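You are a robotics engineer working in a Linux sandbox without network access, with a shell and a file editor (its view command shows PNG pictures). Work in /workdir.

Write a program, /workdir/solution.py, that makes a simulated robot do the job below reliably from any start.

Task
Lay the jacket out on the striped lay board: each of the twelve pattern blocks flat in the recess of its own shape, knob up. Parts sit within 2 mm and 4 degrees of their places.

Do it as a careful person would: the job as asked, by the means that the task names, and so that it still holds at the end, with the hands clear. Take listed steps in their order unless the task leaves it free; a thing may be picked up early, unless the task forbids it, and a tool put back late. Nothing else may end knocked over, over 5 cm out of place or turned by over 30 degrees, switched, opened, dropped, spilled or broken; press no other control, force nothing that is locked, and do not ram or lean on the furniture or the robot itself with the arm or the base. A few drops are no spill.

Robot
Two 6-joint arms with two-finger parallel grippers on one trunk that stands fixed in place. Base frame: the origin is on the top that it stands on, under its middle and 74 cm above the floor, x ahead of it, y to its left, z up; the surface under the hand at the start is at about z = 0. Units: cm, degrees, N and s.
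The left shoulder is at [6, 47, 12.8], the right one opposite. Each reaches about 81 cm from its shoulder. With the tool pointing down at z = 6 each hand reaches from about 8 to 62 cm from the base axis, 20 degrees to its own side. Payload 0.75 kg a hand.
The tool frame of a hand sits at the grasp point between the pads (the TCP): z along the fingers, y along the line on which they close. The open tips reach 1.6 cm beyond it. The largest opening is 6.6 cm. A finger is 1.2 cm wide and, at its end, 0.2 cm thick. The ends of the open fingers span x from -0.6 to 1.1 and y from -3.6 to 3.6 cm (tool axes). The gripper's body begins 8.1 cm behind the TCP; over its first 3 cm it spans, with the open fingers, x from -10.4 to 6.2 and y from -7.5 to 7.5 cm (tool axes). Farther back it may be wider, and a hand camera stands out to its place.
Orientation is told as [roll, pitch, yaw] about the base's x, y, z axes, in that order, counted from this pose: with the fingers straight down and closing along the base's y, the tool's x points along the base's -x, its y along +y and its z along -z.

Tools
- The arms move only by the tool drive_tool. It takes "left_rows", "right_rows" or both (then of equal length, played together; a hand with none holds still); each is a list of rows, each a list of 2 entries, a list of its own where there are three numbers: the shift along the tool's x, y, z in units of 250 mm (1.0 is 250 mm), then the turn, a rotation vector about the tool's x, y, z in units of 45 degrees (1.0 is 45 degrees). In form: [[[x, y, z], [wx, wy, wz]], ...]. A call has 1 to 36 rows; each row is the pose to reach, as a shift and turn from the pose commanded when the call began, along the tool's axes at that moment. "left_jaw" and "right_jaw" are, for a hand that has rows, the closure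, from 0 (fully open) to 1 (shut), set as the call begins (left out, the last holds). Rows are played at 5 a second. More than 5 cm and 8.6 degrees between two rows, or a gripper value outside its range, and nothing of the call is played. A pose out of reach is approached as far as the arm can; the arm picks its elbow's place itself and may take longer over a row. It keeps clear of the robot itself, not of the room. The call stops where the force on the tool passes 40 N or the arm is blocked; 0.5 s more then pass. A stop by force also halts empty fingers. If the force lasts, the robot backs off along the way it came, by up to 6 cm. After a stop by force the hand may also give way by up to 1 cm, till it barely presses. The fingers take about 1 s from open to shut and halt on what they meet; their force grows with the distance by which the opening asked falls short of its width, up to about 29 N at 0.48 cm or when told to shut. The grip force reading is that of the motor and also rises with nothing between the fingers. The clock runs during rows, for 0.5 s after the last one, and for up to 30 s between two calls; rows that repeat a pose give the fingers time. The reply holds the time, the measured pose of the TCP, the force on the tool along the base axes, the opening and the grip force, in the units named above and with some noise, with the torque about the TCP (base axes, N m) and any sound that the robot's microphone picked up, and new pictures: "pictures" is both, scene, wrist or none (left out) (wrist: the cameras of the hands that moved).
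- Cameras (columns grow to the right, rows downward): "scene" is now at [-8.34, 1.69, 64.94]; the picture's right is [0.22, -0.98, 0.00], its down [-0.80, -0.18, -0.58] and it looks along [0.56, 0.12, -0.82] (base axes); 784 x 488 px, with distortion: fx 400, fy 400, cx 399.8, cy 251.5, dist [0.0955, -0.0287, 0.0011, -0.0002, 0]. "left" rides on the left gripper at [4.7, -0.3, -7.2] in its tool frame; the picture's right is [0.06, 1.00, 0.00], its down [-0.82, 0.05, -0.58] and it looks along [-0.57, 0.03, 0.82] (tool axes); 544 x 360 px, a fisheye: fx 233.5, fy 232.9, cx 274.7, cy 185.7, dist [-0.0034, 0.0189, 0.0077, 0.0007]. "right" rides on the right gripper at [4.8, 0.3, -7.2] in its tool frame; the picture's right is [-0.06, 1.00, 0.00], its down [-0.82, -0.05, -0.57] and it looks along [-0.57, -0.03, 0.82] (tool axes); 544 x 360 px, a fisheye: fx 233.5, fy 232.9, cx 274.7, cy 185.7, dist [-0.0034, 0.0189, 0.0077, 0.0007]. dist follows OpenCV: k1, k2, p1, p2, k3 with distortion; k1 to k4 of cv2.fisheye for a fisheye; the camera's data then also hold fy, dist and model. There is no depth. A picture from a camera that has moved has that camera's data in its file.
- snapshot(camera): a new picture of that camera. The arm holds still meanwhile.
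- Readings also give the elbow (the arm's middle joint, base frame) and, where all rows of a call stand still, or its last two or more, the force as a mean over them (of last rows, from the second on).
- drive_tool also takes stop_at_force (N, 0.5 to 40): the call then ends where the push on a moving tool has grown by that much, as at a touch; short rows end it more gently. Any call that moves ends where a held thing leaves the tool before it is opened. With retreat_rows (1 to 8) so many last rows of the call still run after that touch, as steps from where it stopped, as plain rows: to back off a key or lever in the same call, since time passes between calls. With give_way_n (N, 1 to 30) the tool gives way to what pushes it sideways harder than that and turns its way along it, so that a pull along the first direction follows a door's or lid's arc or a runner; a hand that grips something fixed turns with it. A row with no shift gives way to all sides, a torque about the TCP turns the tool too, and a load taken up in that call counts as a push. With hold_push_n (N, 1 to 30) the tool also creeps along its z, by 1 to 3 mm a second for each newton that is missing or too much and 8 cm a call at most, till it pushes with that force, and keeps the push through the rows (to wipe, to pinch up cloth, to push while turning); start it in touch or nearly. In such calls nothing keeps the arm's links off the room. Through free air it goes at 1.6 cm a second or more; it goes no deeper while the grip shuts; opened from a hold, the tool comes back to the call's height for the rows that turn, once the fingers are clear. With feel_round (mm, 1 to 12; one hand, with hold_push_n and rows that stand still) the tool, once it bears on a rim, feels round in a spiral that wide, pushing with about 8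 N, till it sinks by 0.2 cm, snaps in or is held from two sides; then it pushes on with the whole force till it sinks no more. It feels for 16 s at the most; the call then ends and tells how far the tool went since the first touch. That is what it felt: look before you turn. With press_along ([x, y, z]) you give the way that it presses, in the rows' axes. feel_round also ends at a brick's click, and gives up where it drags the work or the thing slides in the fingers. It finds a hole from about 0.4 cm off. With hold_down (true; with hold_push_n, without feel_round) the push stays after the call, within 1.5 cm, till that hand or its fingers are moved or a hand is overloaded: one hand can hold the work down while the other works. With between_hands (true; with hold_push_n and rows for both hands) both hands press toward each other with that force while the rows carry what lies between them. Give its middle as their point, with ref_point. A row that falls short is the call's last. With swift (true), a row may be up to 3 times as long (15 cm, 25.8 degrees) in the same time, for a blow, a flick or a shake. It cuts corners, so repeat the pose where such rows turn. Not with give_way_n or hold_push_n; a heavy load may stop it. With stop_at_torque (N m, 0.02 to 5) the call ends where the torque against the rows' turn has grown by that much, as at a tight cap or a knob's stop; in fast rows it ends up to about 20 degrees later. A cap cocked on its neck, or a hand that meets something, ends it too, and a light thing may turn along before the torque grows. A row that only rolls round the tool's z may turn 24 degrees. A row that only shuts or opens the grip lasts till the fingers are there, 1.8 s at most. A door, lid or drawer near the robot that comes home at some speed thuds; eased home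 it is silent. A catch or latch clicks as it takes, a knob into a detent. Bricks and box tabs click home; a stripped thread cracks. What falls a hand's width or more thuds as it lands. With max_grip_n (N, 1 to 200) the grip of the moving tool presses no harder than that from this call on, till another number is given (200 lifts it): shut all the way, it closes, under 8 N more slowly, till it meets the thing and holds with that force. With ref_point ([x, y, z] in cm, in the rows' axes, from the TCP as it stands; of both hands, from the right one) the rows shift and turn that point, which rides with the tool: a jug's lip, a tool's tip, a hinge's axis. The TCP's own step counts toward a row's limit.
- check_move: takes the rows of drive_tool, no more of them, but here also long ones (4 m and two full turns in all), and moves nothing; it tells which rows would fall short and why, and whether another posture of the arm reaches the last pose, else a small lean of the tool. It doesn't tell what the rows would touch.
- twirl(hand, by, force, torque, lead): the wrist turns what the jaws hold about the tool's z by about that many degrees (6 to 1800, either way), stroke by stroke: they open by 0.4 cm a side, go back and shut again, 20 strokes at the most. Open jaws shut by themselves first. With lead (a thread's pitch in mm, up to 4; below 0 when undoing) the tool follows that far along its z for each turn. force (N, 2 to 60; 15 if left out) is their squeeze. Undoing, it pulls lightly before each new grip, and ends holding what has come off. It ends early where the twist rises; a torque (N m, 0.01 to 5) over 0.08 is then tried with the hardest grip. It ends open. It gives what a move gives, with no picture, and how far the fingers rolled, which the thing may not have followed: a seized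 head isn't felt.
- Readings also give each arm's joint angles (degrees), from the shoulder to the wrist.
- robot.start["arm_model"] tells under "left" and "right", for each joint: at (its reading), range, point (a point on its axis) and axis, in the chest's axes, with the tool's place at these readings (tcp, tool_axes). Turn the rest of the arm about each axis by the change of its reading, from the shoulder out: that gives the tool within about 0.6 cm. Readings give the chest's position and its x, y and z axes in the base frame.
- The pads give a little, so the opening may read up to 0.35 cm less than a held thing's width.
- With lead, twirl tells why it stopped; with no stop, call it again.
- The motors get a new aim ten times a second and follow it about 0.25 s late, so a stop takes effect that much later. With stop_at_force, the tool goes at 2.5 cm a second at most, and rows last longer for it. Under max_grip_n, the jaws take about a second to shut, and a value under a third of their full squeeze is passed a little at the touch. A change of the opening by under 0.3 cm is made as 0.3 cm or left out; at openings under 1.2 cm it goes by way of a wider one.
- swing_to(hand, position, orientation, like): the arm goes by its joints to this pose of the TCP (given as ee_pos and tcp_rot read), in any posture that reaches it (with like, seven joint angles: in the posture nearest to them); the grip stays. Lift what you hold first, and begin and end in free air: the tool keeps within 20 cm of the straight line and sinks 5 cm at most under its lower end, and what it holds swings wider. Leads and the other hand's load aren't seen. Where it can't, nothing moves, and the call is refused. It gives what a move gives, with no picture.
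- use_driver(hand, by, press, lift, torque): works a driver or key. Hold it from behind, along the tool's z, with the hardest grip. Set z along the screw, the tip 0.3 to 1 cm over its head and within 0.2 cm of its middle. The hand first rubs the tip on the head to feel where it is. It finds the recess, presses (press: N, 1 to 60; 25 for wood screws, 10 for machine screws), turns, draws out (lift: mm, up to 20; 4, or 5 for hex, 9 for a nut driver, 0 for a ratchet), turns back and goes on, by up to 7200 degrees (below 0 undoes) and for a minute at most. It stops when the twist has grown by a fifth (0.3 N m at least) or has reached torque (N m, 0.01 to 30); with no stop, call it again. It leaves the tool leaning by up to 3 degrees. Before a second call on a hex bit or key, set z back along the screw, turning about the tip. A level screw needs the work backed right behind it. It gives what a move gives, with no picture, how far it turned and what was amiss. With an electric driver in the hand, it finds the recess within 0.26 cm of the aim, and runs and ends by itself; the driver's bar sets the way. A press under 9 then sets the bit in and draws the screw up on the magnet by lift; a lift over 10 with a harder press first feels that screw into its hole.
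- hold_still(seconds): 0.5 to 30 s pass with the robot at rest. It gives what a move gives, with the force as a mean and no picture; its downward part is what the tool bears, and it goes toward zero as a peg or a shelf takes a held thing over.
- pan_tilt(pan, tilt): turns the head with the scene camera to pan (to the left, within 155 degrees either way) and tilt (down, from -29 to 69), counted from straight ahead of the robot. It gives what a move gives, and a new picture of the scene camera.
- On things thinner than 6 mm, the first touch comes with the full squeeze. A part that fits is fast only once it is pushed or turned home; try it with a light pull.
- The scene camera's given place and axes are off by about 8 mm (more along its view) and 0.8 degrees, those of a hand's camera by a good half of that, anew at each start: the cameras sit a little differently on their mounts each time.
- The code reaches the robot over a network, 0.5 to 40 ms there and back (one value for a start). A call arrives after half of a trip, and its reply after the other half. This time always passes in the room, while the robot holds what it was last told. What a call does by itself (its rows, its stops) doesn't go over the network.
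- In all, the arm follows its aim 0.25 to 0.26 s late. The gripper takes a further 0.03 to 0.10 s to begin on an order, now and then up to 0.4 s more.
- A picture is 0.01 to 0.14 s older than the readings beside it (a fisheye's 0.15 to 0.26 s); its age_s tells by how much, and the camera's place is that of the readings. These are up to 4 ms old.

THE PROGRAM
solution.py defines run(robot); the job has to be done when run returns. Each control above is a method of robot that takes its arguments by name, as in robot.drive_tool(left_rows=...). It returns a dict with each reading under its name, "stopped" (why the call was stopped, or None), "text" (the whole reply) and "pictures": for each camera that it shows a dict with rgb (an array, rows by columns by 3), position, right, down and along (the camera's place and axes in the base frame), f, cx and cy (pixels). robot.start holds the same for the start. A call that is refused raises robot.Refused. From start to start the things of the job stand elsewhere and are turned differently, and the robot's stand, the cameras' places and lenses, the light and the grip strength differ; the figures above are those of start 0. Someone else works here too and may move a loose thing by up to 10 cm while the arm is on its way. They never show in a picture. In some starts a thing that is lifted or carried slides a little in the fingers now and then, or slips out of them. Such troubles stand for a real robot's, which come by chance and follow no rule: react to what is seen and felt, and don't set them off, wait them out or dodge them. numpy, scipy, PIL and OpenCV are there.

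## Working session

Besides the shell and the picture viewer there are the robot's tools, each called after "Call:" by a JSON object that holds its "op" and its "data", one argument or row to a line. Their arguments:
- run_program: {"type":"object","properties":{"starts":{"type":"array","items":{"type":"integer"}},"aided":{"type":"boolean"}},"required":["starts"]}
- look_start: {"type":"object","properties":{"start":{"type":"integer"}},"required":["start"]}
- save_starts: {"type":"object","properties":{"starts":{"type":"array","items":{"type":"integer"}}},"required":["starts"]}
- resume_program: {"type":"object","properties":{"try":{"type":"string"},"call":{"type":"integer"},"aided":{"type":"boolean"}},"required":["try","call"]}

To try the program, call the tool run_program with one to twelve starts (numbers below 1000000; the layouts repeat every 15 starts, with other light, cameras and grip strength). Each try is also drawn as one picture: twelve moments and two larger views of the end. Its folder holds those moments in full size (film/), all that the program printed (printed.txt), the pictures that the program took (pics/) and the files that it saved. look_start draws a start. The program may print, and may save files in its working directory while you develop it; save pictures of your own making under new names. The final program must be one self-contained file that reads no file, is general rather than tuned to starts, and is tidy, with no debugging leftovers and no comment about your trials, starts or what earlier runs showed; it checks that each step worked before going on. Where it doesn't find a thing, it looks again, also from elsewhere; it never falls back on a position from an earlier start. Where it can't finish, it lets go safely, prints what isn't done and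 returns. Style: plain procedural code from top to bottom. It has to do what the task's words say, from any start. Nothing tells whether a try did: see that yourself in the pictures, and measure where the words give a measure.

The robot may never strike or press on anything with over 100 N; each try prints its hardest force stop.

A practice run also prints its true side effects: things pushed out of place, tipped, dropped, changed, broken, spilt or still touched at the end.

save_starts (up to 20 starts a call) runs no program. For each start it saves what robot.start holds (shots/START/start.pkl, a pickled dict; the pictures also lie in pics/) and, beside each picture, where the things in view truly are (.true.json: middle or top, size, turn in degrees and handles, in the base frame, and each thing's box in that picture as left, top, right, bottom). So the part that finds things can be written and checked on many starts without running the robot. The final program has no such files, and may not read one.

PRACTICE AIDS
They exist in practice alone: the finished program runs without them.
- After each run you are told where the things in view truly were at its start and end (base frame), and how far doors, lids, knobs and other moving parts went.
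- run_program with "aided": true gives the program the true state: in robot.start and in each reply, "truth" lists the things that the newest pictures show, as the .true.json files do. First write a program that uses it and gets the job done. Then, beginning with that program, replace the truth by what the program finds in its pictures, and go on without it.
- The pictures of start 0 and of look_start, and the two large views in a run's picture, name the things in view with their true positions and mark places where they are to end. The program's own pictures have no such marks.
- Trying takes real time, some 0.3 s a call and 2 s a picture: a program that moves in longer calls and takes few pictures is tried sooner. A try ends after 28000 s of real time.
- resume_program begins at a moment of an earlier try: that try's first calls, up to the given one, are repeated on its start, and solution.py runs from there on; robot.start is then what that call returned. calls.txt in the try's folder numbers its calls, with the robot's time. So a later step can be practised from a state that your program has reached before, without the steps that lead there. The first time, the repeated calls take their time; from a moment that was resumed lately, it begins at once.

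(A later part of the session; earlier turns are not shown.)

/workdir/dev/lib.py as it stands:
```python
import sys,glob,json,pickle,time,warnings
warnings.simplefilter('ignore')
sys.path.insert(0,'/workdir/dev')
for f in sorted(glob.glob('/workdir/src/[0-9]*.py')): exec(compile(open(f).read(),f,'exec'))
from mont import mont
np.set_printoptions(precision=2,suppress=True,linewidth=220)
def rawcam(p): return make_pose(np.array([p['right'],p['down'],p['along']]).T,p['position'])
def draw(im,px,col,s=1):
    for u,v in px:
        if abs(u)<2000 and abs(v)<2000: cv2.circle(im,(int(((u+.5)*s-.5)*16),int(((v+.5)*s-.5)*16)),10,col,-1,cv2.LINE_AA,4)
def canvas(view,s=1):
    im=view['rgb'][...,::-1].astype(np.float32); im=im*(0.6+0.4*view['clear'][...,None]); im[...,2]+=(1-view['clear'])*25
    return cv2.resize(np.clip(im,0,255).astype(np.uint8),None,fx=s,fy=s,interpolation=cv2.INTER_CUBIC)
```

Call:
{"op": "run_program", "data": {
  "starts": [1,2,3,4]
}}

```text
start 1: the program ran to its end; ended at 709 s after 363 calls; force stops 0; side effects: none; picture: runs/009_start1/film.png
truly, at the start (base frame, cm): lay board middle [28.1, 2.9, 1.2], turned -171.0 degrees; forepart block middle [9.7, -30.7, 1.4], turned -26.0 degrees; backpart block middle [56.7, 16.1, 1.4], turned 106.0 degrees; backpart block middle [47.8, -32.3, 1.4], turned 84.0 degrees; forepart block middle [13.6, 26.6, 1.4], turned -16.0 degrees; sleeve block middle [29.9, 36.1, 1.4], turned -97.0 degrees; undersleeve block middle [57.5, -36.5, 1.4], turned -109.0 degrees; collar block middle [64.7, -1.4, 1.4], turned -23.0 degrees; belt block middle [40.8, -25.0, 1.4], turned 72.0 degrees; undersleeve block middle [57.5, 29.8, 1.4], turned -165.0 degrees; sleeve block middle [26.9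, -25.3, 1.4], turned -132.0 degrees; pocket block middle [67.2, -21.6, 1.4], turned -10.0 degrees; pocket block middle [39.3, 24.8, 1.4], turned -169.0 degrees
truly, at the end (base frame, cm): lay board middle [28.0, 2.8, 1.2], turned -171.0 degrees; forepart block middle [36.4, 13.8, 3.0], turned -171.0 degrees; backpart block middle [37.4, 7.5, 3.0], turned 9.0 degrees; backpart block middle [38.5, 1.5, 3.0], turned -171.0 degrees; forepart block middle [39.5, -4.9, 3.0], turned 9.0 degrees; sleeve block middle [21.5, 12.0, 3.0], turned 9.0 degrees; undersleeve block middle [23.0, 7.6, 3.0], turned -171.0 degrees; collar block middle [24.3, 3.9, 3.0], turned -171.0 degrees; belt block middle [25.2, 0.6, 3.0], turned -171.0 degrees; undersleeve block middle [24.8, -3.2, 3.0], turned 9.0 degrees; sleeve block middle [24.8, -8.0, 3.0], turned -171.0 degrees; pocket block middle [14.0, -3.0, 3.0], turned 9.0 degrees; pocket block middle [12.9, 4.0, 3.0], turned -171.0 degrees
.4 mm -0.18 -0.06 0.06> ('F', [0.0, 1.8, 8.6])
[319 617s]    fit tan forepart 205 1.00 <0.1 -0.8 -0.1 mm -0.12 0.21 -0.15>
[319 617s]   confirm <0.1 -0.8 -0.1 mm -0.12 0.21 -0.15>
[319 617s] PLAN tan collar right tilt 52 heading 70 shift (65.25 -1.50 0.75 yaw -24.0 tilt 0.0) -> (47.00 -12.00 0.75 yaw 24.0 tilt 0.0)
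[321 622s]    fit tan collar 101 0.98 <-2.1 -0.0 0.3 mm -0.24 -0.10 1.06>
[321 622s]   look tan collar (65.26 -1.42 0.78 yaw -22.9 tilt 0.3) moved <-0.2 0.8 0.3 mm -0.24 -0.10 1.06>
[324 625s]    fit tan collar 119 0.94 <-0.1 -0.0 -0.1 mm -0.17 -0.14 -0.21>
[328 631s]   at grip <-0.0 -0.2 0.7 mm 0.07 -0.29 0.02>
[330 636s]   lifted 1.08 26.7
[337 650s] PLAN tan collar right tilt 0 heading -90 seat (46.89 -11.89 0.75 yaw 24.1 tilt 0.0) -> (24.78 3.58 2.40 yaw -170.6 tilt 0.0)
[340 660s]    fit tan collar 125 1.00 <-0.7 0.0 -0.0 mm 0.16 0.03 1.54>
[340 660s]   look tan collar (46.82 -11.91 0.75 yaw 25.5 tilt 0.2) moved <-0.7 0.0 -0.0 mm 0.16 0.03 1.41>
[342 663s]    fit tan collar 94 1.00 <-0.0 -0.5 -0.2 mm 0.09 -0.03 0.15>
[345 667s]   at grip <0.7 -0.6 -0.2 mm 0.16 0.25 0.16>
[347 672s]   lifted 1.08 26.7
[350 681s]    fit tan collar 70 0.81 <0.1 0.0 0.3 mm -0.06 0.01 -0.24>
[350 681s]       free 71 0.83 <-0.0 0.3 0.8 mm -1.16 0.35 -0.35>
[350 681s]    board 578 0.93 <0.5 -0.1 -0.3 mm -0.03 0.03 0.15>
[353 685s]    fit tan collar 75 0.87 <-0.1 0.2 0.2 mm -0.05 0.05 -0.16>
[353 685s]    board 317 0.82 <-0.5 0.2 0.1 mm -0.08 0.01 -0.11>
[353 685s]   hover miss True <0.3 0.6 11.2 mm 0.21 -0.00 -0.03>
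[354 686s]   low miss <0.3 0.1 8.9 mm 0.12 0.01 -0.02>
[355 688s]   bearing <0.4 -0.2 1.6 mm -0.08 -0.09 0.17> ('F', [-0.4, 0.9, 1.9])
[356 689s]   pressed <-0.4 -0.3 -0.5 mm -0.08 0.11 -0.10> ('F', [0.4, 1.9, 8.1])
[361 696s]    fit tan collar 122 0.98 <-0.8 -0.5 -0.5 mm 1.48 0.20 -0.08>
[361 696s]   confirm <-0.8 -0.5 -0.5 mm 1.48 0.20 -0.08>
[363 708s] check board 1444 1.00 <-0.2 -0.0 -0.0 mm 0.02 -0.00 0.05>
[363 708s]    head sees tan forepart 1.00
[363 708s]    head sees green forepart 1.00
[363 708s]    head sees green backpart 1.00
[363 708s]    head sees tan backpart 1.00
[363 708s]    head sees tan sleeve 1.00
[363 708s]    head sees green sleeve 0.99
[363 708s]    head sees green undersleeve 0.99
[363 708s]    head sees tan undersleeve 0.97
[363 708s]    head sees tan collar 1.00
[363 708s]    head sees tan belt 1.00
[363 708s]    head sees tan pocket 1.00
[363 708s]    head sees tan pocket 1.00
All twelve blocks lie flat in their recesses.

start 2: the program ran to its end; ended at 753 s after 392 calls; force stops 0; side effects: none; picture: runs/009_start2/film.png
truly, at the start (base frame, cm): lay board middle [26.7, -6.2, 1.2], turned -1.0 degrees; forepart block middle [19.9, -35.6, 1.4], turned -38.0 degrees; backpart block middle [64.7, 24.7, 1.4], turned -4.0 degrees; backpart block middle [51.2, -27.3, 1.4], turned 178.0 degrees; forepart block middle [29.6, 23.0, 1.4], turned -15.0 degrees; sleeve block middle [48.7, 22.6, 1.4], turned 138.0 degrees; undersleeve block middle [48.8, -41.0, 1.4], turned -14.0 degrees; collar block middle [55.8, 2.3, 1.4], turned 60.0 degrees; belt block middle [67.5, -1.8, 1.4], turned 130.0 degrees; undersleeve block middle [47.0, 42.5, 1.4], turned 164.0 degrees; sleeve block middle [34.4, -29.9, 1.4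], turned -107.0 degrees; pocket block middle [70.1, -13.0, 1.4], turned -78.0 degrees; pocket block middle [57.5, 39.7, 1.4], turned -78.0 degrees
truly, at the end (base frame, cm): lay board middle [26.7, -6.2, 1.2], turned -1.0 degrees; forepart block middle [16.5, -15.5, 3.0], turned -1.0 degrees; backpart block middle [16.7, -9.2, 3.0], turned 179.0 degrees; backpart block middle [16.7, -2.9, 3.0], turned -1.0 degrees; forepart block middle [16.8, 3.4, 3.0], turned 179.0 degrees; sleeve block middle [31.4, -16.5, 3.0], turned 179.0 degrees; undersleeve block middle [30.8, -11.8, 3.0], turned -1.0 degrees; collar block middle [30.3, -8.0, 3.0], turned -1.0 degrees; belt block middle [29.9, -4.6, 3.0], turned -1.0 degrees; undersleeve block middle [31.0, -0.8, 3.0], turned 179.0 degrees; sleeve block middle [31.8, 3.9, 3.0], turned -1.0 degrees; pocket block middle [41.5, -10.1, 3.0], turned -1.0 degrees; pocket block middle [41.6, -3.0, 3.0], turned 179.0 degrees
undersleeve 0.93
[342 652s]    head sees tan collar 0.99
[342 652s]    head sees tan pocket 1.00
[342 652s]    head sees tan pocket 1.00
[342 652s] PLAN tan belt right tilt 60 heading 100 shift (68.00 -2.25 0.75 yaw -52.0 tilt 0.0) -> (53.00 -24.00 0.75 yaw -16.7 tilt 0.0)
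[344 659s]    fit tan belt 56 1.00 <0.6 -1.5 0.6 mm -0.03 0.02 -1.49>
[344 659s]   look tan belt (67.92 -2.00 0.81 yaw -49.5 tilt 0.0) moved <-2.5 1.0 0.6 mm -0.03 0.02 2.51>
[349 665s]    fit tan belt 87 0.84 <0.0 0.0 0.2 mm 0.07 -0.10 -0.17>
[349 665s]       free 88 0.85 <-0.1 -0.0 0.2 mm 0.11 -0.37 -0.61>
[353 671s]   at grip <2.7 0.2 0.3 mm -0.09 0.27 0.25>
[355 675s]   lifted 1.11 32.7
[362 689s] PLAN tan belt right tilt 0 heading -80 seat (52.96 -24.00 0.75 yaw -16.8 tilt 0.0) -> (30.39 -4.78 2.40 yaw 178.6 tilt 0.0)
[365 701s]    fit tan belt 100 0.98 <-0.7 0.4 0.3 mm -0.15 -0.00 -0.66>
[365 701s]   look tan belt (52.90 -24.15 0.78 yaw -16.7 tilt 0.1) moved <-0.1 -1.6 0.3 mm -0.15 -0.01 0.15>
[367 704s]    fit tan belt 83 0.97 <0.2 0.3 -0.3 mm -0.06 0.01 -0.08>
[369 707s]   at grip <0.7 -0.7 0.4 mm 0.14 0.11 0.20>
[371 711s]   lifted 1.11 33.2
[374 721s]    fit tan belt 55 0.87 <0.1 -0.0 0.2 mm -0.00 0.01 -0.23>
[374 721s]    board 427 0.87 <-0.3 -0.4 0.2 mm -0.02 0.08 0.24>
[379 728s]    fit tan belt 39 0.62 <-0.1 0.2 0.0 mm -0.02 0.03 0.20>
[379 728s]       free 40 0.63 <-0.1 0.3 0.0 mm -1.00 0.23 0.11>
[379 728s]    board 268 0.80 <-0.0 0.1 -0.2 mm 0.00 -0.05 -0.03>
[379 728s]   hover miss True <0.0 0.9 12.5 mm 0.26 -0.16 0.17>
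[383 732s]   low miss <-0.0 -0.5 8.6 mm -0.11 -0.04 -0.10>
[384 734s]   bearing <-0.5 -0.2 3.9 mm -0.15 0.11 -0.06> ('F', [0.4, 1.2, 1.8])
[385 736s]   pressed <-0.3 -0.0 -0.2 mm -0.13 0.10 -0.04> ('F', [2.2, 3.5, 8.8])
[390 743s]    fit tan belt 93 0.91 <-0.3 -0.3 -0.7 mm -0.52 0.18 -0.08>
[390 743s]   confirm <-0.3 -0.3 -0.7 mm -0.52 0.18 -0.08>
[392 753s] check board 1420 0.98 <-0.3 -0.4 0.5 mm -0.05 0.12 0.17>
[392 753s]    head sees tan forepart 1.00
[392 753s]    head sees green forepart 1.00
[392 753s]    head sees green backpart 1.00
[392 753s]    head sees tan backpart 0.96
[392 753s]    head sees tan sleeve 1.00
[392 753s]    head sees green sleeve 1.00
[392 753s]    head sees green undersleeve 1.00
[392 753s]    head sees tan undersleeve 0.94
[392 753s]    head sees tan collar 0.98
[392 753s]    head sees tan belt 1.00
[392 753s]    head sees tan pocket 0.97
[392 753s]    head sees tan pocket 1.00
All twelve blocks lie flat in their recesses.

start 3: the program ran to its end; ended at 778 s after 409 calls; force stops 0; side effects: none; picture: runs/009_start3/film.png
truly, at the start (base frame, cm): lay board middle [32.0, 15.0, 1.2], turned -90.0 degrees; forepart block middle [11.0, -16.6, 1.4], turned 172.0 degrees; backpart block middle [39.4, 48.9, 1.4], turned -82.0 degrees; backpart block middle [40.7, -23.8, 1.4], turned 109.0 degrees; forepart block middle [21.6, 47.4, 1.4], turned -85.0 degrees; sleeve block middle [30.1, 46.7, 1.4], turned -86.0 degrees; undersleeve block middle [53.8, -7.8, 1.4], turned 7.0 degrees; collar block middle [58.4, 30.0, 1.4], turned 115.0 degrees; belt block middle [56.0, 0.7, 1.4], turned -37.0 degrees; undersleeve block middle [57.5, 14.4, 1.4], turned 66.0 degrees; sleeve block middle [29.8, -18.0, 1.4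], turned -89.0 degrees; pocket block middle [50.4, 8.1, 1.4], turned -88.0 degrees; pocket block middle [50.4, 25.8, 1.4], turned -29.0 degrees
truly, at the end (base frame, cm): lay board middle [32.0, 15.0, 1.2], turned -90.0 degrees; forepart block middle [22.6, 25.1, 3.0], turned -90.0 degrees; backpart block middle [28.9, 25.0, 3.0], turned 90.0 degrees; backpart block middle [35.1, 25.1, 3.0], turned -90.0 degrees; forepart block middle [41.3, 25.0, 3.0], turned 90.0 degrees; sleeve block middle [21.8, 9.9, 3.0], turned 90.0 degrees; undersleeve block middle [26.6, 10.8, 3.0], turned -90.0 degrees; collar block middle [30.4, 11.4, 3.0], turned -90.0 degrees; belt block middle [33.7, 11.9, 3.0], turned 90.0 degrees; undersleeve block middle [37.4, 10.7, 3.0], turned 90.0 degrees; sleeve block middle [42.2, 10.1, 3.0], turned -90.0 degrees; pocket block middle [35.6, 0.1, 3.0], turned 90.0 degrees; pocket block middle [28.4, 0.2, 3.0], turned -90.0 degrees
 -0.02> ('F', [0.7, 0.8, 10.6])
[366 682s]    fit tan belt 103 1.00 <-0.8 -0.2 -0.3 mm 0.30 0.12 0.15>
[366 682s]   confirm <-0.8 -0.2 -0.3 mm 0.30 0.12 0.15>
[366 682s] PLAN tan backpart right tilt 0 heading -120 shift (40.75 -23.75 0.75 yaw 108.0 tilt 0.0) -> (11.00 -3.00 0.75 yaw -112.3 tilt 0.0)
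[369 693s]    fit tan backpart 226 1.00 <0.4 0.6 1.2 mm -0.01 0.16 1.02>
[369 693s]   look tan backpart (40.88 -23.93 0.87 yaw 109.0 tilt 0.2) moved <-2.1 -0.7 1.2 mm -0.01 0.16 1.02>
[371 696s]    fit tan backpart 189 0.98 <-0.3 -0.4 -0.0 mm 0.13 -0.30 -0.01>
[373 699s]   at grip <0.7 0.1 -0.5 mm 0.07 0.28 -0.03>
[375 703s]   lifted 1.1 33.2
[383 722s] PLAN tan backpart left tilt 0 heading 100 seat (11.04 -2.82 0.75 yaw -112.3 tilt 0.0) -> (34.98 25.02 2.40 yaw -90.1 tilt 0.0)
[386 737s]    fit tan backpart 225 0.98 <-0.4 -0.0 0.1 mm -0.23 0.22 0.40>
[386 737s]   look tan backpart (11.05 -2.58 0.76 yaw -111.6 tilt 0.3) moved <-2.3 -0.8 0.1 mm -0.23 0.22 0.66>
[388 740s]    fit tan backpart 181 0.98 <0.1 0.2 -0.0 mm -0.17 0.04 -0.01>
[391 744s]   at grip <0.6 -0.5 -0.5 mm 0.02 -0.10 0.06>
[393 748s]   lifted 1.1 33.1
[395 753s]    fit tan backpart 111 0.82 <0.1 0.5 0.3 mm 0.01 0.16 -0.04>
[395 753s]       free 112 0.83 <0.6 0.4 0.4 mm 1.11 0.82 0.09>
[395 753s]    board 349 0.92 <0.2 0.7 0.1 mm 0.04 0.03 0.13>
[399 758s]    fit tan backpart 134 0.99 <-0.2 -0.2 -0.0 mm 0.17 -0.30 0.05>
[399 758s]    board 225 0.93 <0.0 0.0 0.6 mm 0.02 -0.07 -0.01>
[399 758s]   hover miss True <-0.1 -0.7 11.1 mm -0.03 -0.40 0.19>
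[400 760s]   low miss <0.3 -0.2 8.7 mm -0.04 0.02 0.13>
[401 761s]   bearing <-0.7 0.1 3.1 mm 0.11 -0.13 -0.05> ('F', [0.5, -0.5, 1.2])
[402 763s]   pressed <-0.7 0.2 -0.3 mm 0.29 -0.01 0.09> ('F', [-0.6, 2.1, 14.0])
[407 770s]    fit tan backpart 223 0.99 <-0.7 -0.2 -0.2 mm -0.71 0.14 0.20>
[407 770s]   confirm <-0.7 -0.2 -0.2 mm -0.71 0.14 0.20>
[409 778s] check board 1358 0.96 <-0.1 0.5 -0.2 mm -0.12 0.06 0.00>
[409 778s]    head sees tan forepart 0.97
[409 778s]    head sees green forepart 1.00
[409 778s]    head sees green backpart 1.00
[409 778s]    head sees tan backpart 0.99
[409 778s]    head sees tan sleeve 0.94
[409 778s]    head sees green sleeve 1.00
[409 778s]    head sees green undersleeve 1.00
[409 778s]    head sees tan undersleeve 0.94
[409 778s]    head sees tan collar 1.00
[409 778s]    head sees tan belt 0.99
[409 778s]    head sees tan pocket 0.99
[409 778s]    head sees tan pocket 1.00
All twelve blocks lie flat in their recesses.

start 4: the program ran to its end; ended at 781 s after 326 calls; force stops 0; side effects: none; picture: runs/009_start4/film.png
truly, at the start (base frame, cm): lay board middle [29.4, -6.2, 1.2], turned 90.0 degrees; forepart block middle [24.4, -41.3, 1.4], turned -105.0 degrees; backpart block middle [45.2, 23.6, 1.4], turned -86.0 degrees; backpart block middle [51.0, -34.2, 1.4], turned 97.0 degrees; forepart block middle [18.0, 28.2, 1.4], turned 155.0 degrees; sleeve block middle [33.5, 31.3, 1.4], turned -83.0 degrees; undersleeve block middle [65.2, -34.4, 1.4], turned -180.0 degrees; collar block middle [58.2, -4.8, 1.4], turned 134.0 degrees; belt block middle [59.2, -20.4, 1.4], turned 18.0 degrees; undersleeve block middle [50.5, 37.8, 1.4], turned 169.0 degrees; sleeve block middle [42.2, -40.8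, 1.4], turned -91.0 degrees; pocket block middle [72.8, -8.8, 1.4], turned -160.0 degrees; pocket block middle [67.3, 17.8, 1.4], turned 148.0 degrees
truly, at the end (base frame, cm): lay board middle [29.4, -6.2, 1.2], turned 90.0 degrees; forepart block middle [38.8, -16.1, 3.0], turned 90.0 degrees; backpart block middle [32.6, -16.2, 3.0], turned -90.0 degrees; backpart block middle [26.3, -16.3, 3.0], turned 90.0 degrees; forepart block middle [20.0, -16.2, 3.0], turned -90.0 degrees; sleeve block middle [39.5, -1.1, 3.0], turned -90.0 degrees; undersleeve block middle [34.8, -1.9, 3.0], turned 90.0 degrees; collar block middle [58.2, -4.8, 1.4], turned 134.0 degrees; belt block middle [27.7, -3.0, 3.0], turned -90.0 degrees; undersleeve block middle [50.5, 37.8, 1.4], turned 169.0 degrees; sleeve block middle [19.2, -1.2, 3.0], turned 91.0 degrees; pocket block middle [72.8, -8.8, 1.4], turned -160.0 degrees; pocket block middle [67.3, 17.8, 1.4], turned 148.0 degrees
leeve 1.00
[313 734s]    head sees green undersleeve 0.97
[313 734s]    head sees tan belt 1.00
[313 734s] PLAN tan pocket left tilt 32 heading -80 seat (66.75 18.00 0.75 yaw 60.0 tilt 0.0) -> (33.47 8.47 2.40 yaw -89.9 tilt 0.0)
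[315 742s]    fit tan pocket 55 0.67 <0.2 0.3 1.1 mm -0.04 -0.01 0.30>
[315 742s]       free 54 0.65 <0.3 0.4 2.0 mm 2.22 2.38 -0.21>
[315 742s]    fit tan pocket 66 0.80 <-1.6 -0.4 1.2 mm -0.02 -0.15 0.22>
[315 742s]       free 84 0.98 <-1.2 -0.4 2.3 mm -2.08 -6.44 -0.66>
[315 742s]   look tan pocket (67.43 17.82 0.98 yaw -32.5 tilt 6.8) moved <1.9 -6.8 2.3 mm -6.80 -3.33 -92.54>
[315 742s] PLAN tan undersleeve right tilt 28 heading 110 seat (58.50 -5.00 0.75 yaw -48.0 tilt 0.0) -> (24.58 -2.06 2.40 yaw 90.1 tilt 0.0)
[318 755s]    fit tan collar 125 1.00 <0.1 -0.3 -0.5 mm 0.16 -0.02 -1.29>
[318 755s]   look tan collar (58.71 -4.98 0.70 yaw 134.7 tilt 0.2) moved <1.3 1.7 -0.5 mm -0.02 -0.25 -177.29>
[318 755s] PLAN tan undersleeve left tilt 0 heading 50 seat (-5.75 59.50 0.75 yaw 88.0 tilt 0.0) -> (24.58 -2.06 2.40 yaw 90.1 tilt 0.0)
[321 769s]    fit tan undersleeve 18 0.12 <0.0 -0.1 -0.0 mm -0.00 0.02 -6.33>
[321 769s]       free 17 0.11 <0.0 -0.1 -0.1 mm -0.16 2.49 -5.03>
[321 769s]    fit tan undersleeve 24 0.15 <-0.7 2.7 -0.0 mm 0.00 0.00 0.81>
[321 769s]       free 23 0.14 <-0.7 2.2 -0.8 mm 0.37 0.73 0.31>
[321 769s]    fit tan pocket 0 0.00 <-0.0 0.0 0.0 mm 0.00 0.00 -0.00>
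[321 769s]       free 0 0.00 <-0.0 0.0 0.0 mm 0.00 -0.00 0.00>
[321 769s]    fit tan pocket 0 0.00 <0.0 0.0 0.0 mm 0.00 0.00 0.00>
[321 769s]       free 0 0.00 <0.0 0.0 0.0 mm 0.00 0.00 -0.00>
Taking stock, as the tan undersleeve isn't where it was seen.
[326 781s] check board 1439 0.98 <0.5 -0.1 0.0 mm 0.04 0.04 0.02>
[326 781s] found tan undersleeve 0.71 0.71 (58.50 -5.00 0.75 yaw -48.0 tilt 0.0)
[326 781s] found tan pocket 0.63 0.63 (72.50 -9.00 0.75 yaw -76.0 tilt 0.0)
[326 781s] found tan pocket 0.60 0.60 (67.25 17.50 0.75 yaw -48.0 tilt 0.0)
[326 781s] found tan collar 0.53 0.50 (-5.50 59.75 0.75 yaw 88.0 tilt 0.0)
[326 781s]    head sees tan forepart 1.00
[326 781s]    head sees green forepart 1.00
[326 781s]    head sees green backpart 1.00
[326 781s]    head sees tan backpart 0.99
[326 781s]    head sees tan sleeve 0.99
[326 781s]    head sees green sleeve 1.00
[326 781s]    head sees green undersleeve 0.99
[326 781s]    head sees tan belt 1.00
Stopping, as debug stop.
Not in their recesses: tan undersleeve, tan collar, tan pocket, tan pocket.
```

```bash
cd /workdir; ls runs/009_start4; grep -v -E "^\[[0-9]+ [0-9]+s\]    +(fit|free|board|head)|hover|low miss|lifted|at grip|bearing|pressed" runs/009_start4/printed.txt | cut -c1-170 | sed -n '18,140p'; for s in 1 2 3; do echo == $s; grep -E "Taking|!!|Once|stirred" runs/009_start$s/printed.txt | cut -c1-200; done
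```

```text
calls.txt
film
film.png
pics
printed.txt
solution.py
[26 73s] calibration cost 23.9 (29.90 -6.38 2.30 yaw 90.1 tilt 0.0) [ 0.72 -0.35 -0.43 -2.37 -1.04  1.29  0.09  0.41 -0.01] [-1.59 -1.26  0.29  4.01 -0.84  1.11  0.51  0.
[28 82s] found green forepart 0.86 0.86 (19.50 27.50 0.75 yaw -24.0 tilt 0.0)
[28 82s] found green sleeve 0.82 0.82 (42.50 -41.25 0.75 yaw -92.0 tilt 0.0)
[28 82s] found green backpart 0.81 0.81 (45.75 23.50 0.75 yaw 92.0 tilt 0.0)
[28 82s] found tan undersleeve 0.71 0.71 (58.50 -5.00 0.75 yaw -48.0 tilt 0.0)
[28 82s] found green undersleeve 0.71 0.69 (65.75 -34.50 0.75 yaw 180.0 tilt 0.0)
[28 82s] found tan collar 0.68 0.68 (59.50 -20.50 0.75 yaw 20.0 tilt 0.0)
[28 82s] found tan forepart 0.67 0.67 (25.00 -40.50 0.75 yaw -104.0 tilt 0.0)
[28 82s] found tan sleeve 0.64 0.64 (34.00 30.75 0.75 yaw 96.0 tilt 0.0)
[28 82s] found tan pocket 0.62 0.62 (72.50 -9.00 0.75 yaw -76.0 tilt 0.0)
[28 82s] found tan pocket 0.60 0.60 (66.75 18.00 0.75 yaw 60.0 tilt 0.0)
[28 82s] found tan backpart 0.57 0.56 (51.50 -34.50 0.75 yaw 96.0 tilt 0.0)
[33 100s] found tan belt 0.54 0.46 (-5.50 60.50 0.75 yaw -92.0 tilt 0.0)
[33 100s] PLAN green sleeve right tilt 0 heading 90 seat (42.50 -41.25 0.75 yaw -92.0 tilt 0.0) -> (19.86 -1.20 2.40 yaw 90.1 tilt 0.0)
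[35 106s]   look green sleeve (42.11 -41.02 0.93 yaw -90.9 tilt 0.2) moved <-2.2 -4.0 1.8 mm -0.24 0.03 1.07>
[56 144s]   confirm <0.0 0.1 -0.0 mm -0.82 -0.50 0.27>
[56 144s] PLAN tan backpart right tilt 0 heading -90 seat (51.50 -34.50 0.75 yaw 96.0 tilt 0.0) -> (27.04 -16.51 2.40 yaw 90.1 tilt 0.0)
[59 154s]   look tan backpart (51.32 -34.46 0.95 yaw 97.4 tilt 0.2) moved <0.5 1.8 2.0 mm 0.24 -0.00 1.38>
[82 189s]   confirm <-0.7 0.2 -0.2 mm 0.65 -0.02 -0.00>
[82 189s] PLAN tan forepart right tilt 0 heading 80 seat (25.00 -40.50 0.75 yaw -104.0 tilt 0.0) -> (39.43 -17.23 2.40 yaw 90.1 tilt 0.0)
[84 194s]   look tan forepart (24.54 -40.40 0.74 yaw -104.6 tilt 0.7) moved <0.2 -4.7 -0.1 mm 0.62 0.23 -0.58>
[107 234s]   confirm <0.8 -0.1 -0.2 mm -0.78 0.05 -0.05>
[107 234s] PLAN tan belt left tilt 0 heading 90 seat (-5.50 60.50 0.75 yaw -92.0 tilt 0.0) -> (28.22 -3.19 2.40 yaw 90.1 tilt 0.0)
Taking stock, as the tan belt isn't where it was seen.
[116 263s] check board 1537 0.98 <0.0 -0.4 -0.4 mm 0.05 0.10 -0.01>
[116 263s] found green forepart 0.86 0.86 (19.50 27.50 0.75 yaw -24.0 tilt 0.0)
[116 263s] found green backpart 0.81 0.81 (45.75 23.50 0.75 yaw 92.0 tilt 0.0)
[116 263s] found tan undersleeve 0.71 0.71 (58.50 -5.00 0.75 yaw -48.0 tilt 0.0)
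[116 263s] found green undersleeve 0.72 0.70 (65.75 -34.50 0.75 yaw 180.0 tilt 0.0)
[116 263s] found tan collar 0.67 0.67 (59.50 -20.50 0.75 yaw 20.0 tilt 0.0)
[116 263s] found tan sleeve 0.64 0.64 (34.00 30.75 0.75 yaw 96.0 tilt 0.0)
[116 263s] found tan pocket 0.62 0.62 (72.50 -9.00 0.75 yaw -76.0 tilt 0.0)
[116 263s] found tan pocket 0.60 0.60 (67.25 17.50 0.75 yaw -48.0 tilt 0.0)
[120 275s] found tan belt 0.66 0.51 (-6.25 58.50 0.75 yaw -88.0 tilt 0.0)
[120 275s] PLAN tan sleeve left tilt 12 heading -110 seat (34.00 30.75 0.75 yaw 96.0 tilt 0.0) -> (40.18 -1.56 2.40 yaw 90.1 tilt 0.0)
[122 280s]   look tan sleeve (34.01 30.94 0.89 yaw 97.1 tilt 0.4) moved <1.8 -0.3 1.4 mm -0.38 0.22 1.13>
[137 311s]   stirred <0.5 -0.4 2.8 mm 0.10 -0.19 -0.10> ('F', [-0.8, 1.6, 1.1])
[139 319s]   stirred <1.3 1.1 -0.0 mm 0.11 -0.45 -0.27> ('F', [-0.7, 3.6, 2.6])
[145 328s]   confirm <0.1 0.6 -0.1 mm -0.00 -0.06 0.21>
[145 328s] PLAN tan collar right tilt 12 heading 40 seat (59.50 -20.50 0.75 yaw 20.0 tilt 0.0) -> (31.43 -2.78 2.40 yaw 90.1 tilt 0.0)
[148 341s]   look tan belt (59.52 -20.57 0.80 yaw -162.4 tilt 0.1) moved <-0.0 -0.7 0.5 mm 0.08 -0.12 177.57>
[148 341s] PLAN tan belt right tilt 12 heading -140 seat (59.52 -20.57 0.80 yaw -162.4 tilt 0.1) -> (28.22 -3.19 2.40 yaw 90.1 tilt 0.0)
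[150 344s]   look tan belt (59.51 -20.59 0.79 yaw -162.5 tilt 0.1) moved <0.1 0.1 -0.1 mm 0.00 -0.01 -0.02>
[171 383s]   stirred <0.1 -0.3 -0.1 mm 0.06 0.13 0.03> ('F', [-0.7, -3.4, 1.2])
[177 392s]   confirm <-0.2 -0.0 -0.0 mm -0.30 -0.46 -0.32>
[177 392s] PLAN tan collar left tilt 4 heading 90 seat (-6.25 58.50 0.75 yaw -88.0 tilt 0.0) -> (31.43 -2.78 2.40 yaw 90.1 tilt 0.0)
Taking stock, as the tan collar isn't where it was seen.
[185 416s] check board 1502 0.98 <0.1 -0.1 -0.1 mm 0.05 0.07 0.03>
[185 416s] found green forepart 0.86 0.86 (19.50 27.50 0.75 yaw -24.0 tilt 0.0)
[185 416s] found green backpart 0.81 0.81 (45.75 23.50 0.75 yaw 92.0 tilt 0.0)
[185 416s] found tan undersleeve 0.72 0.72 (58.50 -5.00 0.75 yaw -48.0 tilt 0.0)
[185 416s] found green undersleeve 0.71 0.70 (65.75 -34.50 0.75 yaw 180.0 tilt 0.0)
[185 416s] found tan pocket 0.62 0.62 (72.50 -9.00 0.75 yaw -76.0 tilt 0.0)
[185 416s] found tan pocket 0.60 0.60 (66.75 18.00 0.75 yaw 60.0 tilt 0.0)
[185 416s] found tan collar 0.54 0.51 (-5.50 59.75 0.75 yaw 88.0 tilt 0.0)
[185 416s] PLAN tan collar left tilt 4 heading -90 seat (-5.50 59.75 0.75 yaw 88.0 tilt 0.0) -> (31.43 -2.78 2.40 yaw 90.1 tilt 0.0)
Taking stock, as the tan collar isn't where it was seen.
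[192 436s] check board 1501 0.98 <0.2 -0.1 -0.2 mm 0.03 0.06 0.04>
[192 436s] found green forepart 0.86 0.86 (19.50 27.50 0.75 yaw -24.0 tilt 0.0)
[192 436s] found green backpart 0.81 0.81 (45.75 23.50 0.75 yaw 92.0 tilt 0.0)
[192 436s] found tan undersleeve 0.72 0.72 (58.50 -5.00 0.75 yaw -48.0 tilt 0.0)
[192 436s] found green undersleeve 0.72 0.70 (65.75 -34.50 0.75 yaw 180.0 tilt 0.0)
[192 436s] found tan pocket 0.62 0.62 (72.50 -9.00 0.75 yaw -76.0 tilt 0.0)
[192 436s] found tan pocket 0.60 0.60 (67.25 17.50 0.75 yaw -48.0 tilt 0.0)
[192 436s] found tan collar 0.53 0.50 (-5.50 59.75 0.75 yaw 88.0 tilt 0.0)
[192 436s] PLAN green undersleeve right tilt 16 heading -130 seat (65.75 -34.50 0.75 yaw 180.0 tilt 0.0) -> (35.35 -2.31 2.40 yaw 90.1 tilt 0.0)
[194 444s]   look green undersleeve (65.62 -34.47 0.82 yaw -179.9 tilt 0.3) moved <1.3 -0.3 0.7 mm 0.33 0.05 0.13>
[217 480s]   confirm <0.4 -0.4 -0.3 mm 1.28 -0.20 -0.23>
[217 480s] PLAN tan undersleeve right tilt 32 heading 90 seat (58.50 -5.00 0.75 yaw -48.0 tilt 0.0) -> (24.58 -2.06 2.40 yaw 90.1 tilt 0.0)
[219 486s]   look tan collar (58.59 -5.09 0.70 yaw 134.7 tilt 0.3) moved <1.3 0.0 -0.5 mm 0.02 -0.41 -177.33>
[219 486s] PLAN tan undersleeve left tilt 0 heading 80 seat (-5.50 59.75 0.75 yaw 88.0 tilt 0.0) -> (24.58 -2.06 2.40 yaw 90.1 tilt 0.0)
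Taking stock, as the tan undersleeve isn't where it was seen.
[229 516s] check board 1485 0.98 <0.2 -0.1 -0.2 mm 0.04 0.07 0.03>
[229 516s] found green forepart 0.86 0.86 (19.50 27.50 0.75 yaw -24.0 tilt 0.0)
[229 516s] found green backpart 0.81 0.81 (45.75 23.50 0.75 yaw 92.0 tilt 0.0)
[229 516s] found tan undersleeve 0.72 0.72 (58.50 -5.00 0.75 yaw -48.0 tilt 0.0)
[229 516s] found tan pocket 0.63 0.63 (72.50 -9.00 0.75 yaw -76.0 tilt 0.0)
[229 516s] found tan pocket 0.60 0.60 (66.75 18.00 0.75 yaw 60.0 tilt 0.0)
[229 516s] found tan collar 0.54 0.51 (-5.50 59.75 0.75 yaw 88.0 tilt 0.0)
[229 516s] PLAN tan pocket left tilt 32 heading -80 seat (66.75 18.00 0.75 yaw 60.0 tilt 0.0) -> (33.47 8.47 2.40 yaw -89.9 tilt 0.0)
[231 524s]   look tan pocket (67.44 17.83 0.99 yaw -32.6 tilt 7.1) moved <2.0 -6.8 2.4 mm -7.13 -3.57 -92.54>
[231 524s] PLAN green forepart left tilt 24 heading -130 seat (19.50 27.50 0.75 yaw -24.0 tilt 0.0) -> (20.70 -15.49 2.40 yaw 90.1 tilt 0.0)
[233 533s]   look green forepart (19.15 27.46 0.88 yaw -25.2 tilt 0.1) moved <-3.0 -1.8 1.3 mm 0.07 0.02 -1.20>
[253 568s]   confirm <0.2 -0.2 -0.1 mm 0.50 -0.03 0.05>
[253 568s] PLAN green backpart left tilt 32 heading -150 seat (45.75 23.50 0.75 yaw 92.0 tilt 0.0) -> (33.21 -16.21 2.40 yaw 90.1 tilt 0.0)
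[255 574s]   look green backpart (45.87 23.42 0.80 yaw 93.8 tilt 0.4) moved <-0.9 -1.2 0.5 mm 0.01 0.40 1.77>
[275 610s]   stirred <-0.2 -0.9 4.5 mm 0.03 0.34 0.04> ('F', [-2.8, 10.4, 2.4])
[276 617s]   stirred <0.3 -0.5 -1.0 mm 0.32 0.04 -0.41> ('F', [0.4, -0.8, 3.0])
[282 626s]   confirm <-0.5 -1.1 -0.8 mm 0.78 0.64 -0.25>
[282 626s] PLAN tan collar left tilt 0 heading 180 seat (-5.50 59.75 0.75 yaw 88.0 tilt 0.0) -> (31.43 -2.78 2.40 yaw 90.1 tilt 0.0)
Taking stock, as the tan collar isn't where it was seen.
[292 666s] check board 1435 0.98 <0.5 0.1 -0.0 mm 0.02 0.06 0.02>
[292 666s] found tan undersleeve 0.72 0.72 (58.25 -4.75 0.75 yaw -48.0 tilt 0.0)
[292 666s] found tan pocket 0.63 0.63 (72.50 -9.00 0.75 yaw -76.0 tilt 0.0)
[292 666s] found tan pocket 0.59 0.59 (66.75 18.00 0.75 yaw 60.0 tilt 0.0)
[292 666s] found tan collar 0.53 0.51 (-5.50 59.75 0.75 yaw 88.0 tilt 0.0)
[292 666s] PLAN tan pocket left tilt 32 heading -80 seat (66.75 18.00 0.75 yaw 60.0 tilt 0.0) -> (33.47 8.47 2.40 yaw -89.9 tilt 0.0)
[294 674s]   look tan pocket (67.44 17.83 0.97 yaw -32.5 tilt 7.0) moved <2.0 -6.8 2.2 mm -6.92 -3.65 -92.50>
[294 674s] PLAN tan undersleeve right tilt 28 heading 110 seat (58.25 -4.75 0.75 yaw -48.0 tilt 0.0) -> (24.58 -2.06 2.40 yaw 90.1 tilt 0.0)
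[297 687s]   look tan collar (58.75 -4.94 0.71 yaw 134.7 tilt 0.0) moved <4.8 2.4 -0.4 mm 0.02 -0.00 -177.25>
[297 687s] PLAN tan undersleeve left tilt 4 heading -90 seat (-5.50 59.75 0.75 yaw 88.0 tilt 0.0) -> (24.58 -2.06 2.40 yaw 90.1 tilt 0.0)
Taking stock, as the tan undersleeve isn't where it was seen.
[305 710s] check board 1434 0.98 <0.5 0.0 -0.1 mm 0.01 0.07 0.02>
[305 710s] found tan undersleeve 0.72 0.72 (58.50 -5.00 0.75 yaw -48.0 tilt 0.0)
[305 710s] found tan pocket 0.62 0.62 (72.50 -9.00 0.75 yaw -76.0 tilt 0.0)
[305 710s] found tan pocket 0.60 0.60 (67.25 17.50 0.75 yaw -40.0 tilt 0.0)
[305 710s] found tan collar 0.55 0.51 (-5.50 59.75 0.75 yaw 88.0 tilt 0.0)
[305 710s] PLAN tan collar left tilt 0 heading 60 seat (-5.50 59.75 0.75 yaw 88.0 tilt 0.0) -> (31.43 -2.78 2.40 yaw 90.1 tilt 0.0)
Taking stock, as the tan collar isn't where it was seen.
[312 732s] check board 1433 0.98 <0.5 0.1 -0.0 mm 0.04 0.07 0.01>
[312 732s] found tan undersleeve 0.72 0.72 (58.50 -5.00 0.75 yaw -48.0 tilt 0.0)
[312 732s] found tan pocket 0.63 0.63 (72.50 -9.00 0.75 yaw -76.0 tilt 0.0)
[312 732s] found tan pocket 0.60 0.60 (66.75 18.00 0.75 yaw 60.0 tilt 0.0)
[313 734s] found tan collar 0.59 0.54 (-5.75 59.50 0.75 yaw 88.0 tilt 0.0)
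[313 734s] PLAN tan pocket left tilt 32 heading -80 seat (66.75 18.00 0.75 yaw 60.0 tilt 0.0) -> (33.47 8.47 2.40 yaw -89.9 tilt 0.0)
[315 742s]   look tan pocket (67.43 17.82 0.98 yaw -32.5 tilt 6.8) moved <1.9 -6.8 2.3 mm -6.80 -3.33 -92.54>
[315 742s] PLAN tan undersleeve right tilt 28 heading 110 seat (58.50 -5.00 0.75 yaw -48.0 tilt 0.0) -> (24.58 -2.06 2.40 yaw 90.1 tilt 0.0)
[318 755s]   look tan collar (58.71 -4.98 0.70 yaw 134.7 tilt 0.2) moved <1.3 1.7 -0.5 mm -0.02 -0.25 -177.29>
[318 755s] PLAN tan undersleeve left tilt 0 heading 50 seat (-5.75 59.50 0.75 yaw 88.0 tilt 0.0) -> (24.58 -2.06 2.40 yaw 90.1 tilt 0.0)
Taking stock, as the tan undersleeve isn't where it was seen.
[326 781s] check board 1439 0.98 <0.5 -0.1 0.0 mm 0.04 0.04 0.02>
[326 781s] found tan undersleeve 0.71 0.71 (58.50 -5.00 0.75 yaw -48.0 tilt 0.0)
[326 781s] found tan pocket 0.63 0.63 (72.50 -9.00 0.75 yaw -76.0 tilt 0.0)
== 1
[97 208s]   stirred <0.6 0.8 -0.5 mm 0.35 -0.02 -0.13> ('F', [3.8, 9.9, 6.4])
[144 307s]   stirred <0.1 3.2 6.6 mm 0.78 -0.10 -0.06> ('F', [-0.8, 0.1, 4.0])
[145 313s]   stirred <-0.3 2.8 5.8 mm 0.64 -0.15 -0.17> ('F', [-0.8, 1.9, 3.5])
[312 601s]   stirred <-0.3 -0.6 6.6 mm -0.20 0.11 -0.25> ('F', [-5.5, -7.7, 1.7])
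[313 608s]   stirred <1.7 0.6 -0.0 mm 0.41 -0.43 -0.32> ('F', [-4.8, -11.2, 0.7])
== 2
[73 174s]   stirred <-0.2 0.1 3.4 mm 0.14 0.18 -0.16> ('F', [-0.3, -1.2, 6.7])
[75 182s]   stirred <-1.0 -0.4 -2.1 mm -0.15 -0.04 0.02> ('F', [0.9, 0.1, 3.8])
[230 451s]   stirred <-0.7 0.9 0.3 mm 0.13 -0.22 0.05> ('F', [0.6, -2.2, 0.9])
Taking stock, as the tan belt isn't where it was seen.
== 3
[138 277s]   stirred <0.8 -2.5 3.2 mm -0.16 0.01 -0.13> ('F', [-0.9, 0.7, 2.3])
[140 286s]   stirred <-0.3 -1.0 -1.9 mm -0.21 0.26 0.09> ('F', [1.7, -2.3, 8.5])
```

View /workdir/runs/009_start4/film.png

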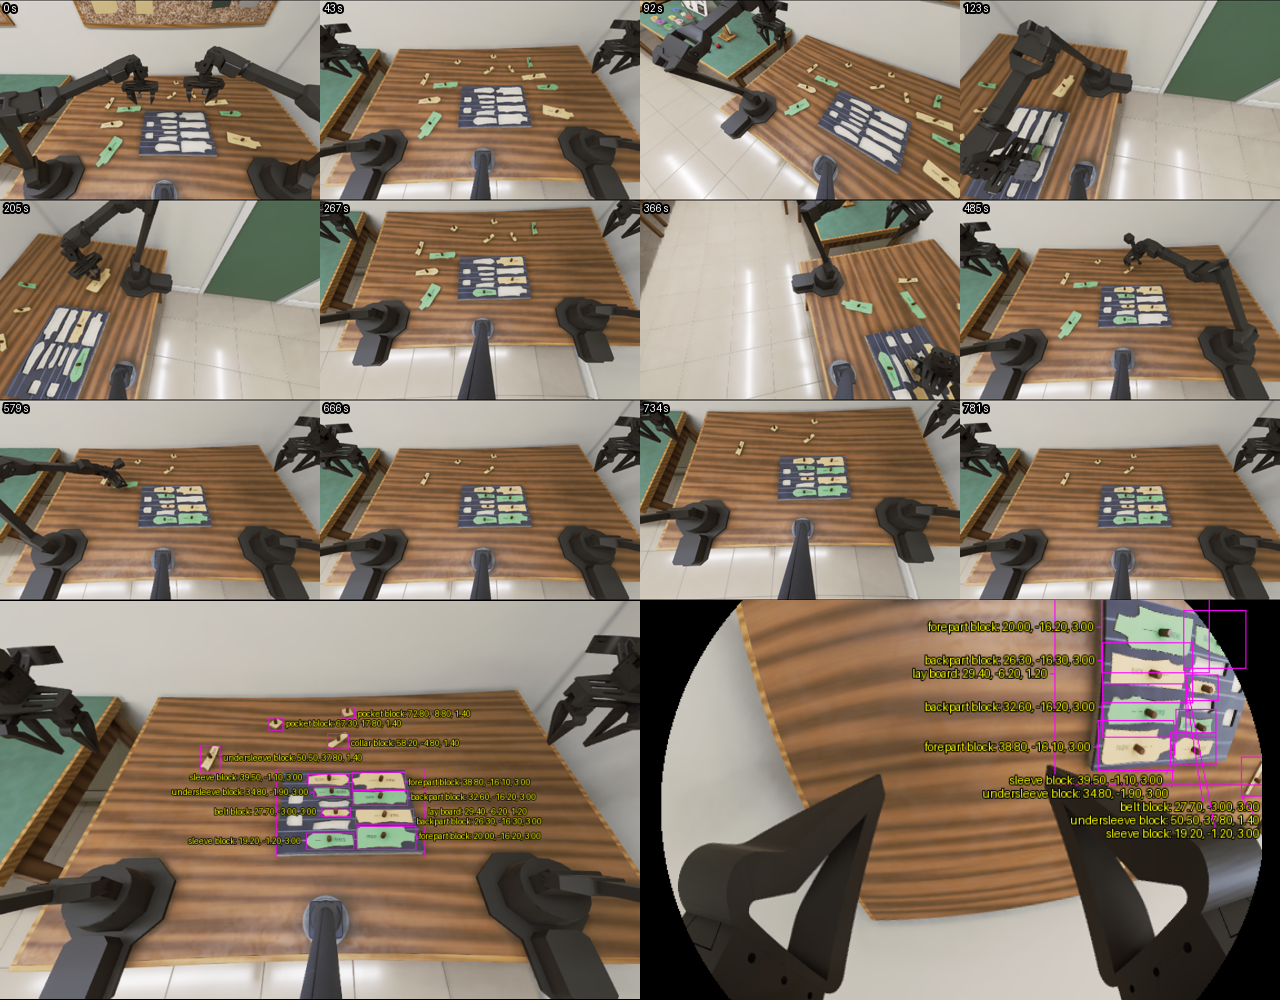

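```bash
cd /workdir; grep -n -B3 -A3 "log.pkl" runs/005_start4/solution.py | head -40; ls -la runs/009_start4 runs/009_start4/pics | head -30; ls runs/009_start4/pics | grep -v -E "^[0-9]+_(left|right|scene)\.(png|json)"; tail -3 runs/009_start4/printed.txt; cat dev/t5.py; grep -B12 -A6 "Taking" runs/009_start2/printed.txt | cut -c1-170
```

```text
9-def rec(tag,r):
10-    d=dict(r); d['tag']=tag; d['cmd']={h:(p.copy(),R.copy()) for h,(p,R) in CMD.items()}
11-    LOG.append(d); return r
12:def save(): pickle.dump(LOG,open('log.pkl','wb'))
13-def swing(robot,h,p,rpy):
14-    r=robot.swing_to(hand=h,position=[float(x) for x in p],orientation=[float(x) for x in rpy])
15-    CMD[h]=(np.array(p,float),rot_of(rpy)); return rec('swing',r)
runs/009_start4:
total 1664
drwxr-xr-x  4 agent agent    4096 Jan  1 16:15 .
drwxr-xr-x 15 agent agent    4096 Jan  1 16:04 ..
-rw-r--r--  1 agent agent    7293 Jan  1  1970 calls.txt
drwxr-xr-x  2 agent agent    4096 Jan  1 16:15 film
-rw-r--r--  1 agent agent 1559567 Jan  1  1970 film.png
drwxr-xr-x  2 agent agent   12288 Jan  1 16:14 pics
-rw-r--r--  1 agent agent   27417 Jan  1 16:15 printed.txt
-rw-r--r--  1 agent agent   75991 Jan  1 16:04 solution.py

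runs/009_start4/pics:
total 29068
drwxr-xr-x 2 agent agent  12288 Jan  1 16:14 .
drwxr-xr-x 4 agent agent   4096 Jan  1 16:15 ..
-rw-r--r-- 1 agent agent    270 Jan  1  1970 000_left.json
-rw-r--r-- 1 agent agent 230806 Jan  1  1970 000_left.png
-rw-r--r-- 1 agent agent    273 Jan  1  1970 000_right.json
-rw-r--r-- 1 agent agent 300684 Jan  1  1970 000_right.png
-rw-r--r-- 1 agent agent    271 Jan  1  1970 000_scene.json
-rw-r--r-- 1 agent agent 565286 Jan  1  1970 000_scene.png
-rw-r--r-- 1 agent agent    269 Jan  1  1970 003_scene.json
-rw-r--r-- 1 agent agent 547578 Jan  1  1970 003_scene.png
-rw-r--r-- 1 agent agent    271 Jan  1  1970 005_left.json
-rw-r--r-- 1 agent agent 229223 Jan  1  1970 005_left.png
-rw-r--r-- 1 agent agent    269 Jan  1  1970 008_left.json
-rw-r--r-- 1 agent agent 251050 Jan  1  1970 008_left.png
-rw-r--r-- 1 agent agent    271 Jan  1  1970 011_left.json
-rw-r--r-- 1 agent agent 252753 Jan  1  1970 011_left.png
-rw-r--r-- 1 agent agent    271 Jan  1  1970 015_left.json
[326 781s]    head sees tan belt 1.00
Stopping, as debug stop.
Not in their recesses: tan undersleeve, tan collar, tan pocket, tan pocket.
exec(open('/workdir/dev/lib.py').read())
seats=build_seats(); kinds=[s['kind'] for s in seats[:11]]
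ims=[]
for i in range(15):
    s=pickle.load(open(f'shots/{i}/start.pkl','rb')); p=s['pictures']['scene']; tr=json.load(open(f'shots/{i}/pics/000_scene.true.json'))
    tr=tr if isinstance(tr,list) else tr['things']
    t0=time.time(); v=make_view(p,rawcam(p),[1,1,1]); b=seek_board(v,seats); f=fit_board(v,b,seats,(5,4,3,2,2),[2,2,2,.03,.03,.06])
    bal=white_balance(v,f['pose'],seats); B=f['pose']; L=level_pose(B[0,3],B[1,3],BOARD_TOP,yaw_of(B)); t1=time.time()
    v=make_view(p,L@inv(B)@rawcam(p),bal)
    print(i,B[:3,3],'%.1f'%(yaw_of(B)/DEG),tr[0]['centre'],tr[0]['yaw'],f['count'],'%.2f'%f['share'],'tilt %.1f'%(tilt_of(B)/DEG),bal,'%.1f'%(t1-t0))
    c=seek_blocks(v,kinds,(-25,-65),(110,130),PLATE,.25); out=[]
    for k in c:
        if k['score']>.4 and all(norm(k['pose'][:2,3]-o['pose'][:2,3])>3 for o in out): out.append(k)
    im=canvas(v)
    for k in out: draw(im,pixels_of(v,k['pose'],k['kind']['edge'][0]),(0,0,255))
    txt=[]
    for k in out:
        t=min(tr[1:],key=lambda t:norm(np.array(t['centre'][:2])-k['pose'][:2,3]))
        txt.append('%s%s %.2f %.1f %d'%(k['kind']['name'][0]+k['kind']['name'].split()[1][:2],'' if t['name'].split()[0]==k['kind']['name'].split()[1] else '!!',k['score'],norm(np.array(t['centre'][:2])-k['pose'][:2,3]),wrapped(yaw_of(k['pose'])-t['yaw']*DEG)/DEG))
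    print('   ',len(out),'%.1fs'%(time.time()-t1),' | '.join(sorted(txt))); ims+=[im,np.dstack([0*v['tan'],255*v['green'],255*v['tan']]).astype(np.uint8)]
mont(ims[:2]+ims[6:8]+ims[26:28],2,'v/a.png')
[320 615s]    fit tan pocket 45 1.00 <-0.0 -0.4 -0.1 mm 0.04 -0.09 -0.19>
[320 615s]    board 331 0.95 <-0.4 -0.6 0.2 mm 0.04 0.03 0.16>
[324 620s]    fit tan pocket 39 0.85 <-0.1 0.3 0.2 mm 0.05 0.02 -0.19>
[324 620s]       free 41 0.89 <-0.0 0.3 0.3 mm 0.36 0.94 -0.52>
[324 620s]    board 215 0.95 <-0.1 0.2 0.1 mm -0.00 0.01 -0.02>
[324 620s]   hover miss True <0.5 0.2 11.7 mm 0.04 -0.02 -0.19>
[328 625s]   low miss <-1.3 -0.4 8.2 mm -0.06 0.36 0.24>
[329 627s]   bearing <-0.7 -0.2 3.4 mm -0.14 0.42 -0.12> ('F', [0.4, 0.9, 1.3])
[330 628s]   pressed <-1.0 -0.3 -0.5 mm -0.19 0.45 -0.17> ('F', [2.8, 2.3, 8.2])
[335 636s]    fit tan pocket 88 0.95 <-0.8 -0.5 -0.3 mm 0.57 0.17 0.27>
[335 636s]   confirm <-0.8 -0.5 -0.3 mm 0.57 0.17 0.27>
[335 636s] PLAN tan belt right tilt 60 heading 100 shift (68.00 -2.25 0.75 yaw -52.0 tilt 0.0) -> (53.00 -24.00 0.75 yaw -16.7 tilt 0.0)
Taking stock, as the tan belt isn't where it was seen.
[342 652s] check board 1436 0.98 <-0.2 -0.5 0.4 mm -0.08 0.12 0.17>
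[342 652s] found tan belt 0.73 0.73 (68.00 -2.25 0.75 yaw -52.0 tilt 0.0)
[342 652s]    head sees tan forepart 1.00
[342 652s]    head sees green forepart 1.00
[342 652s]    head sees green backpart 1.00
[342 652s]    head sees tan backpart 0.96
```

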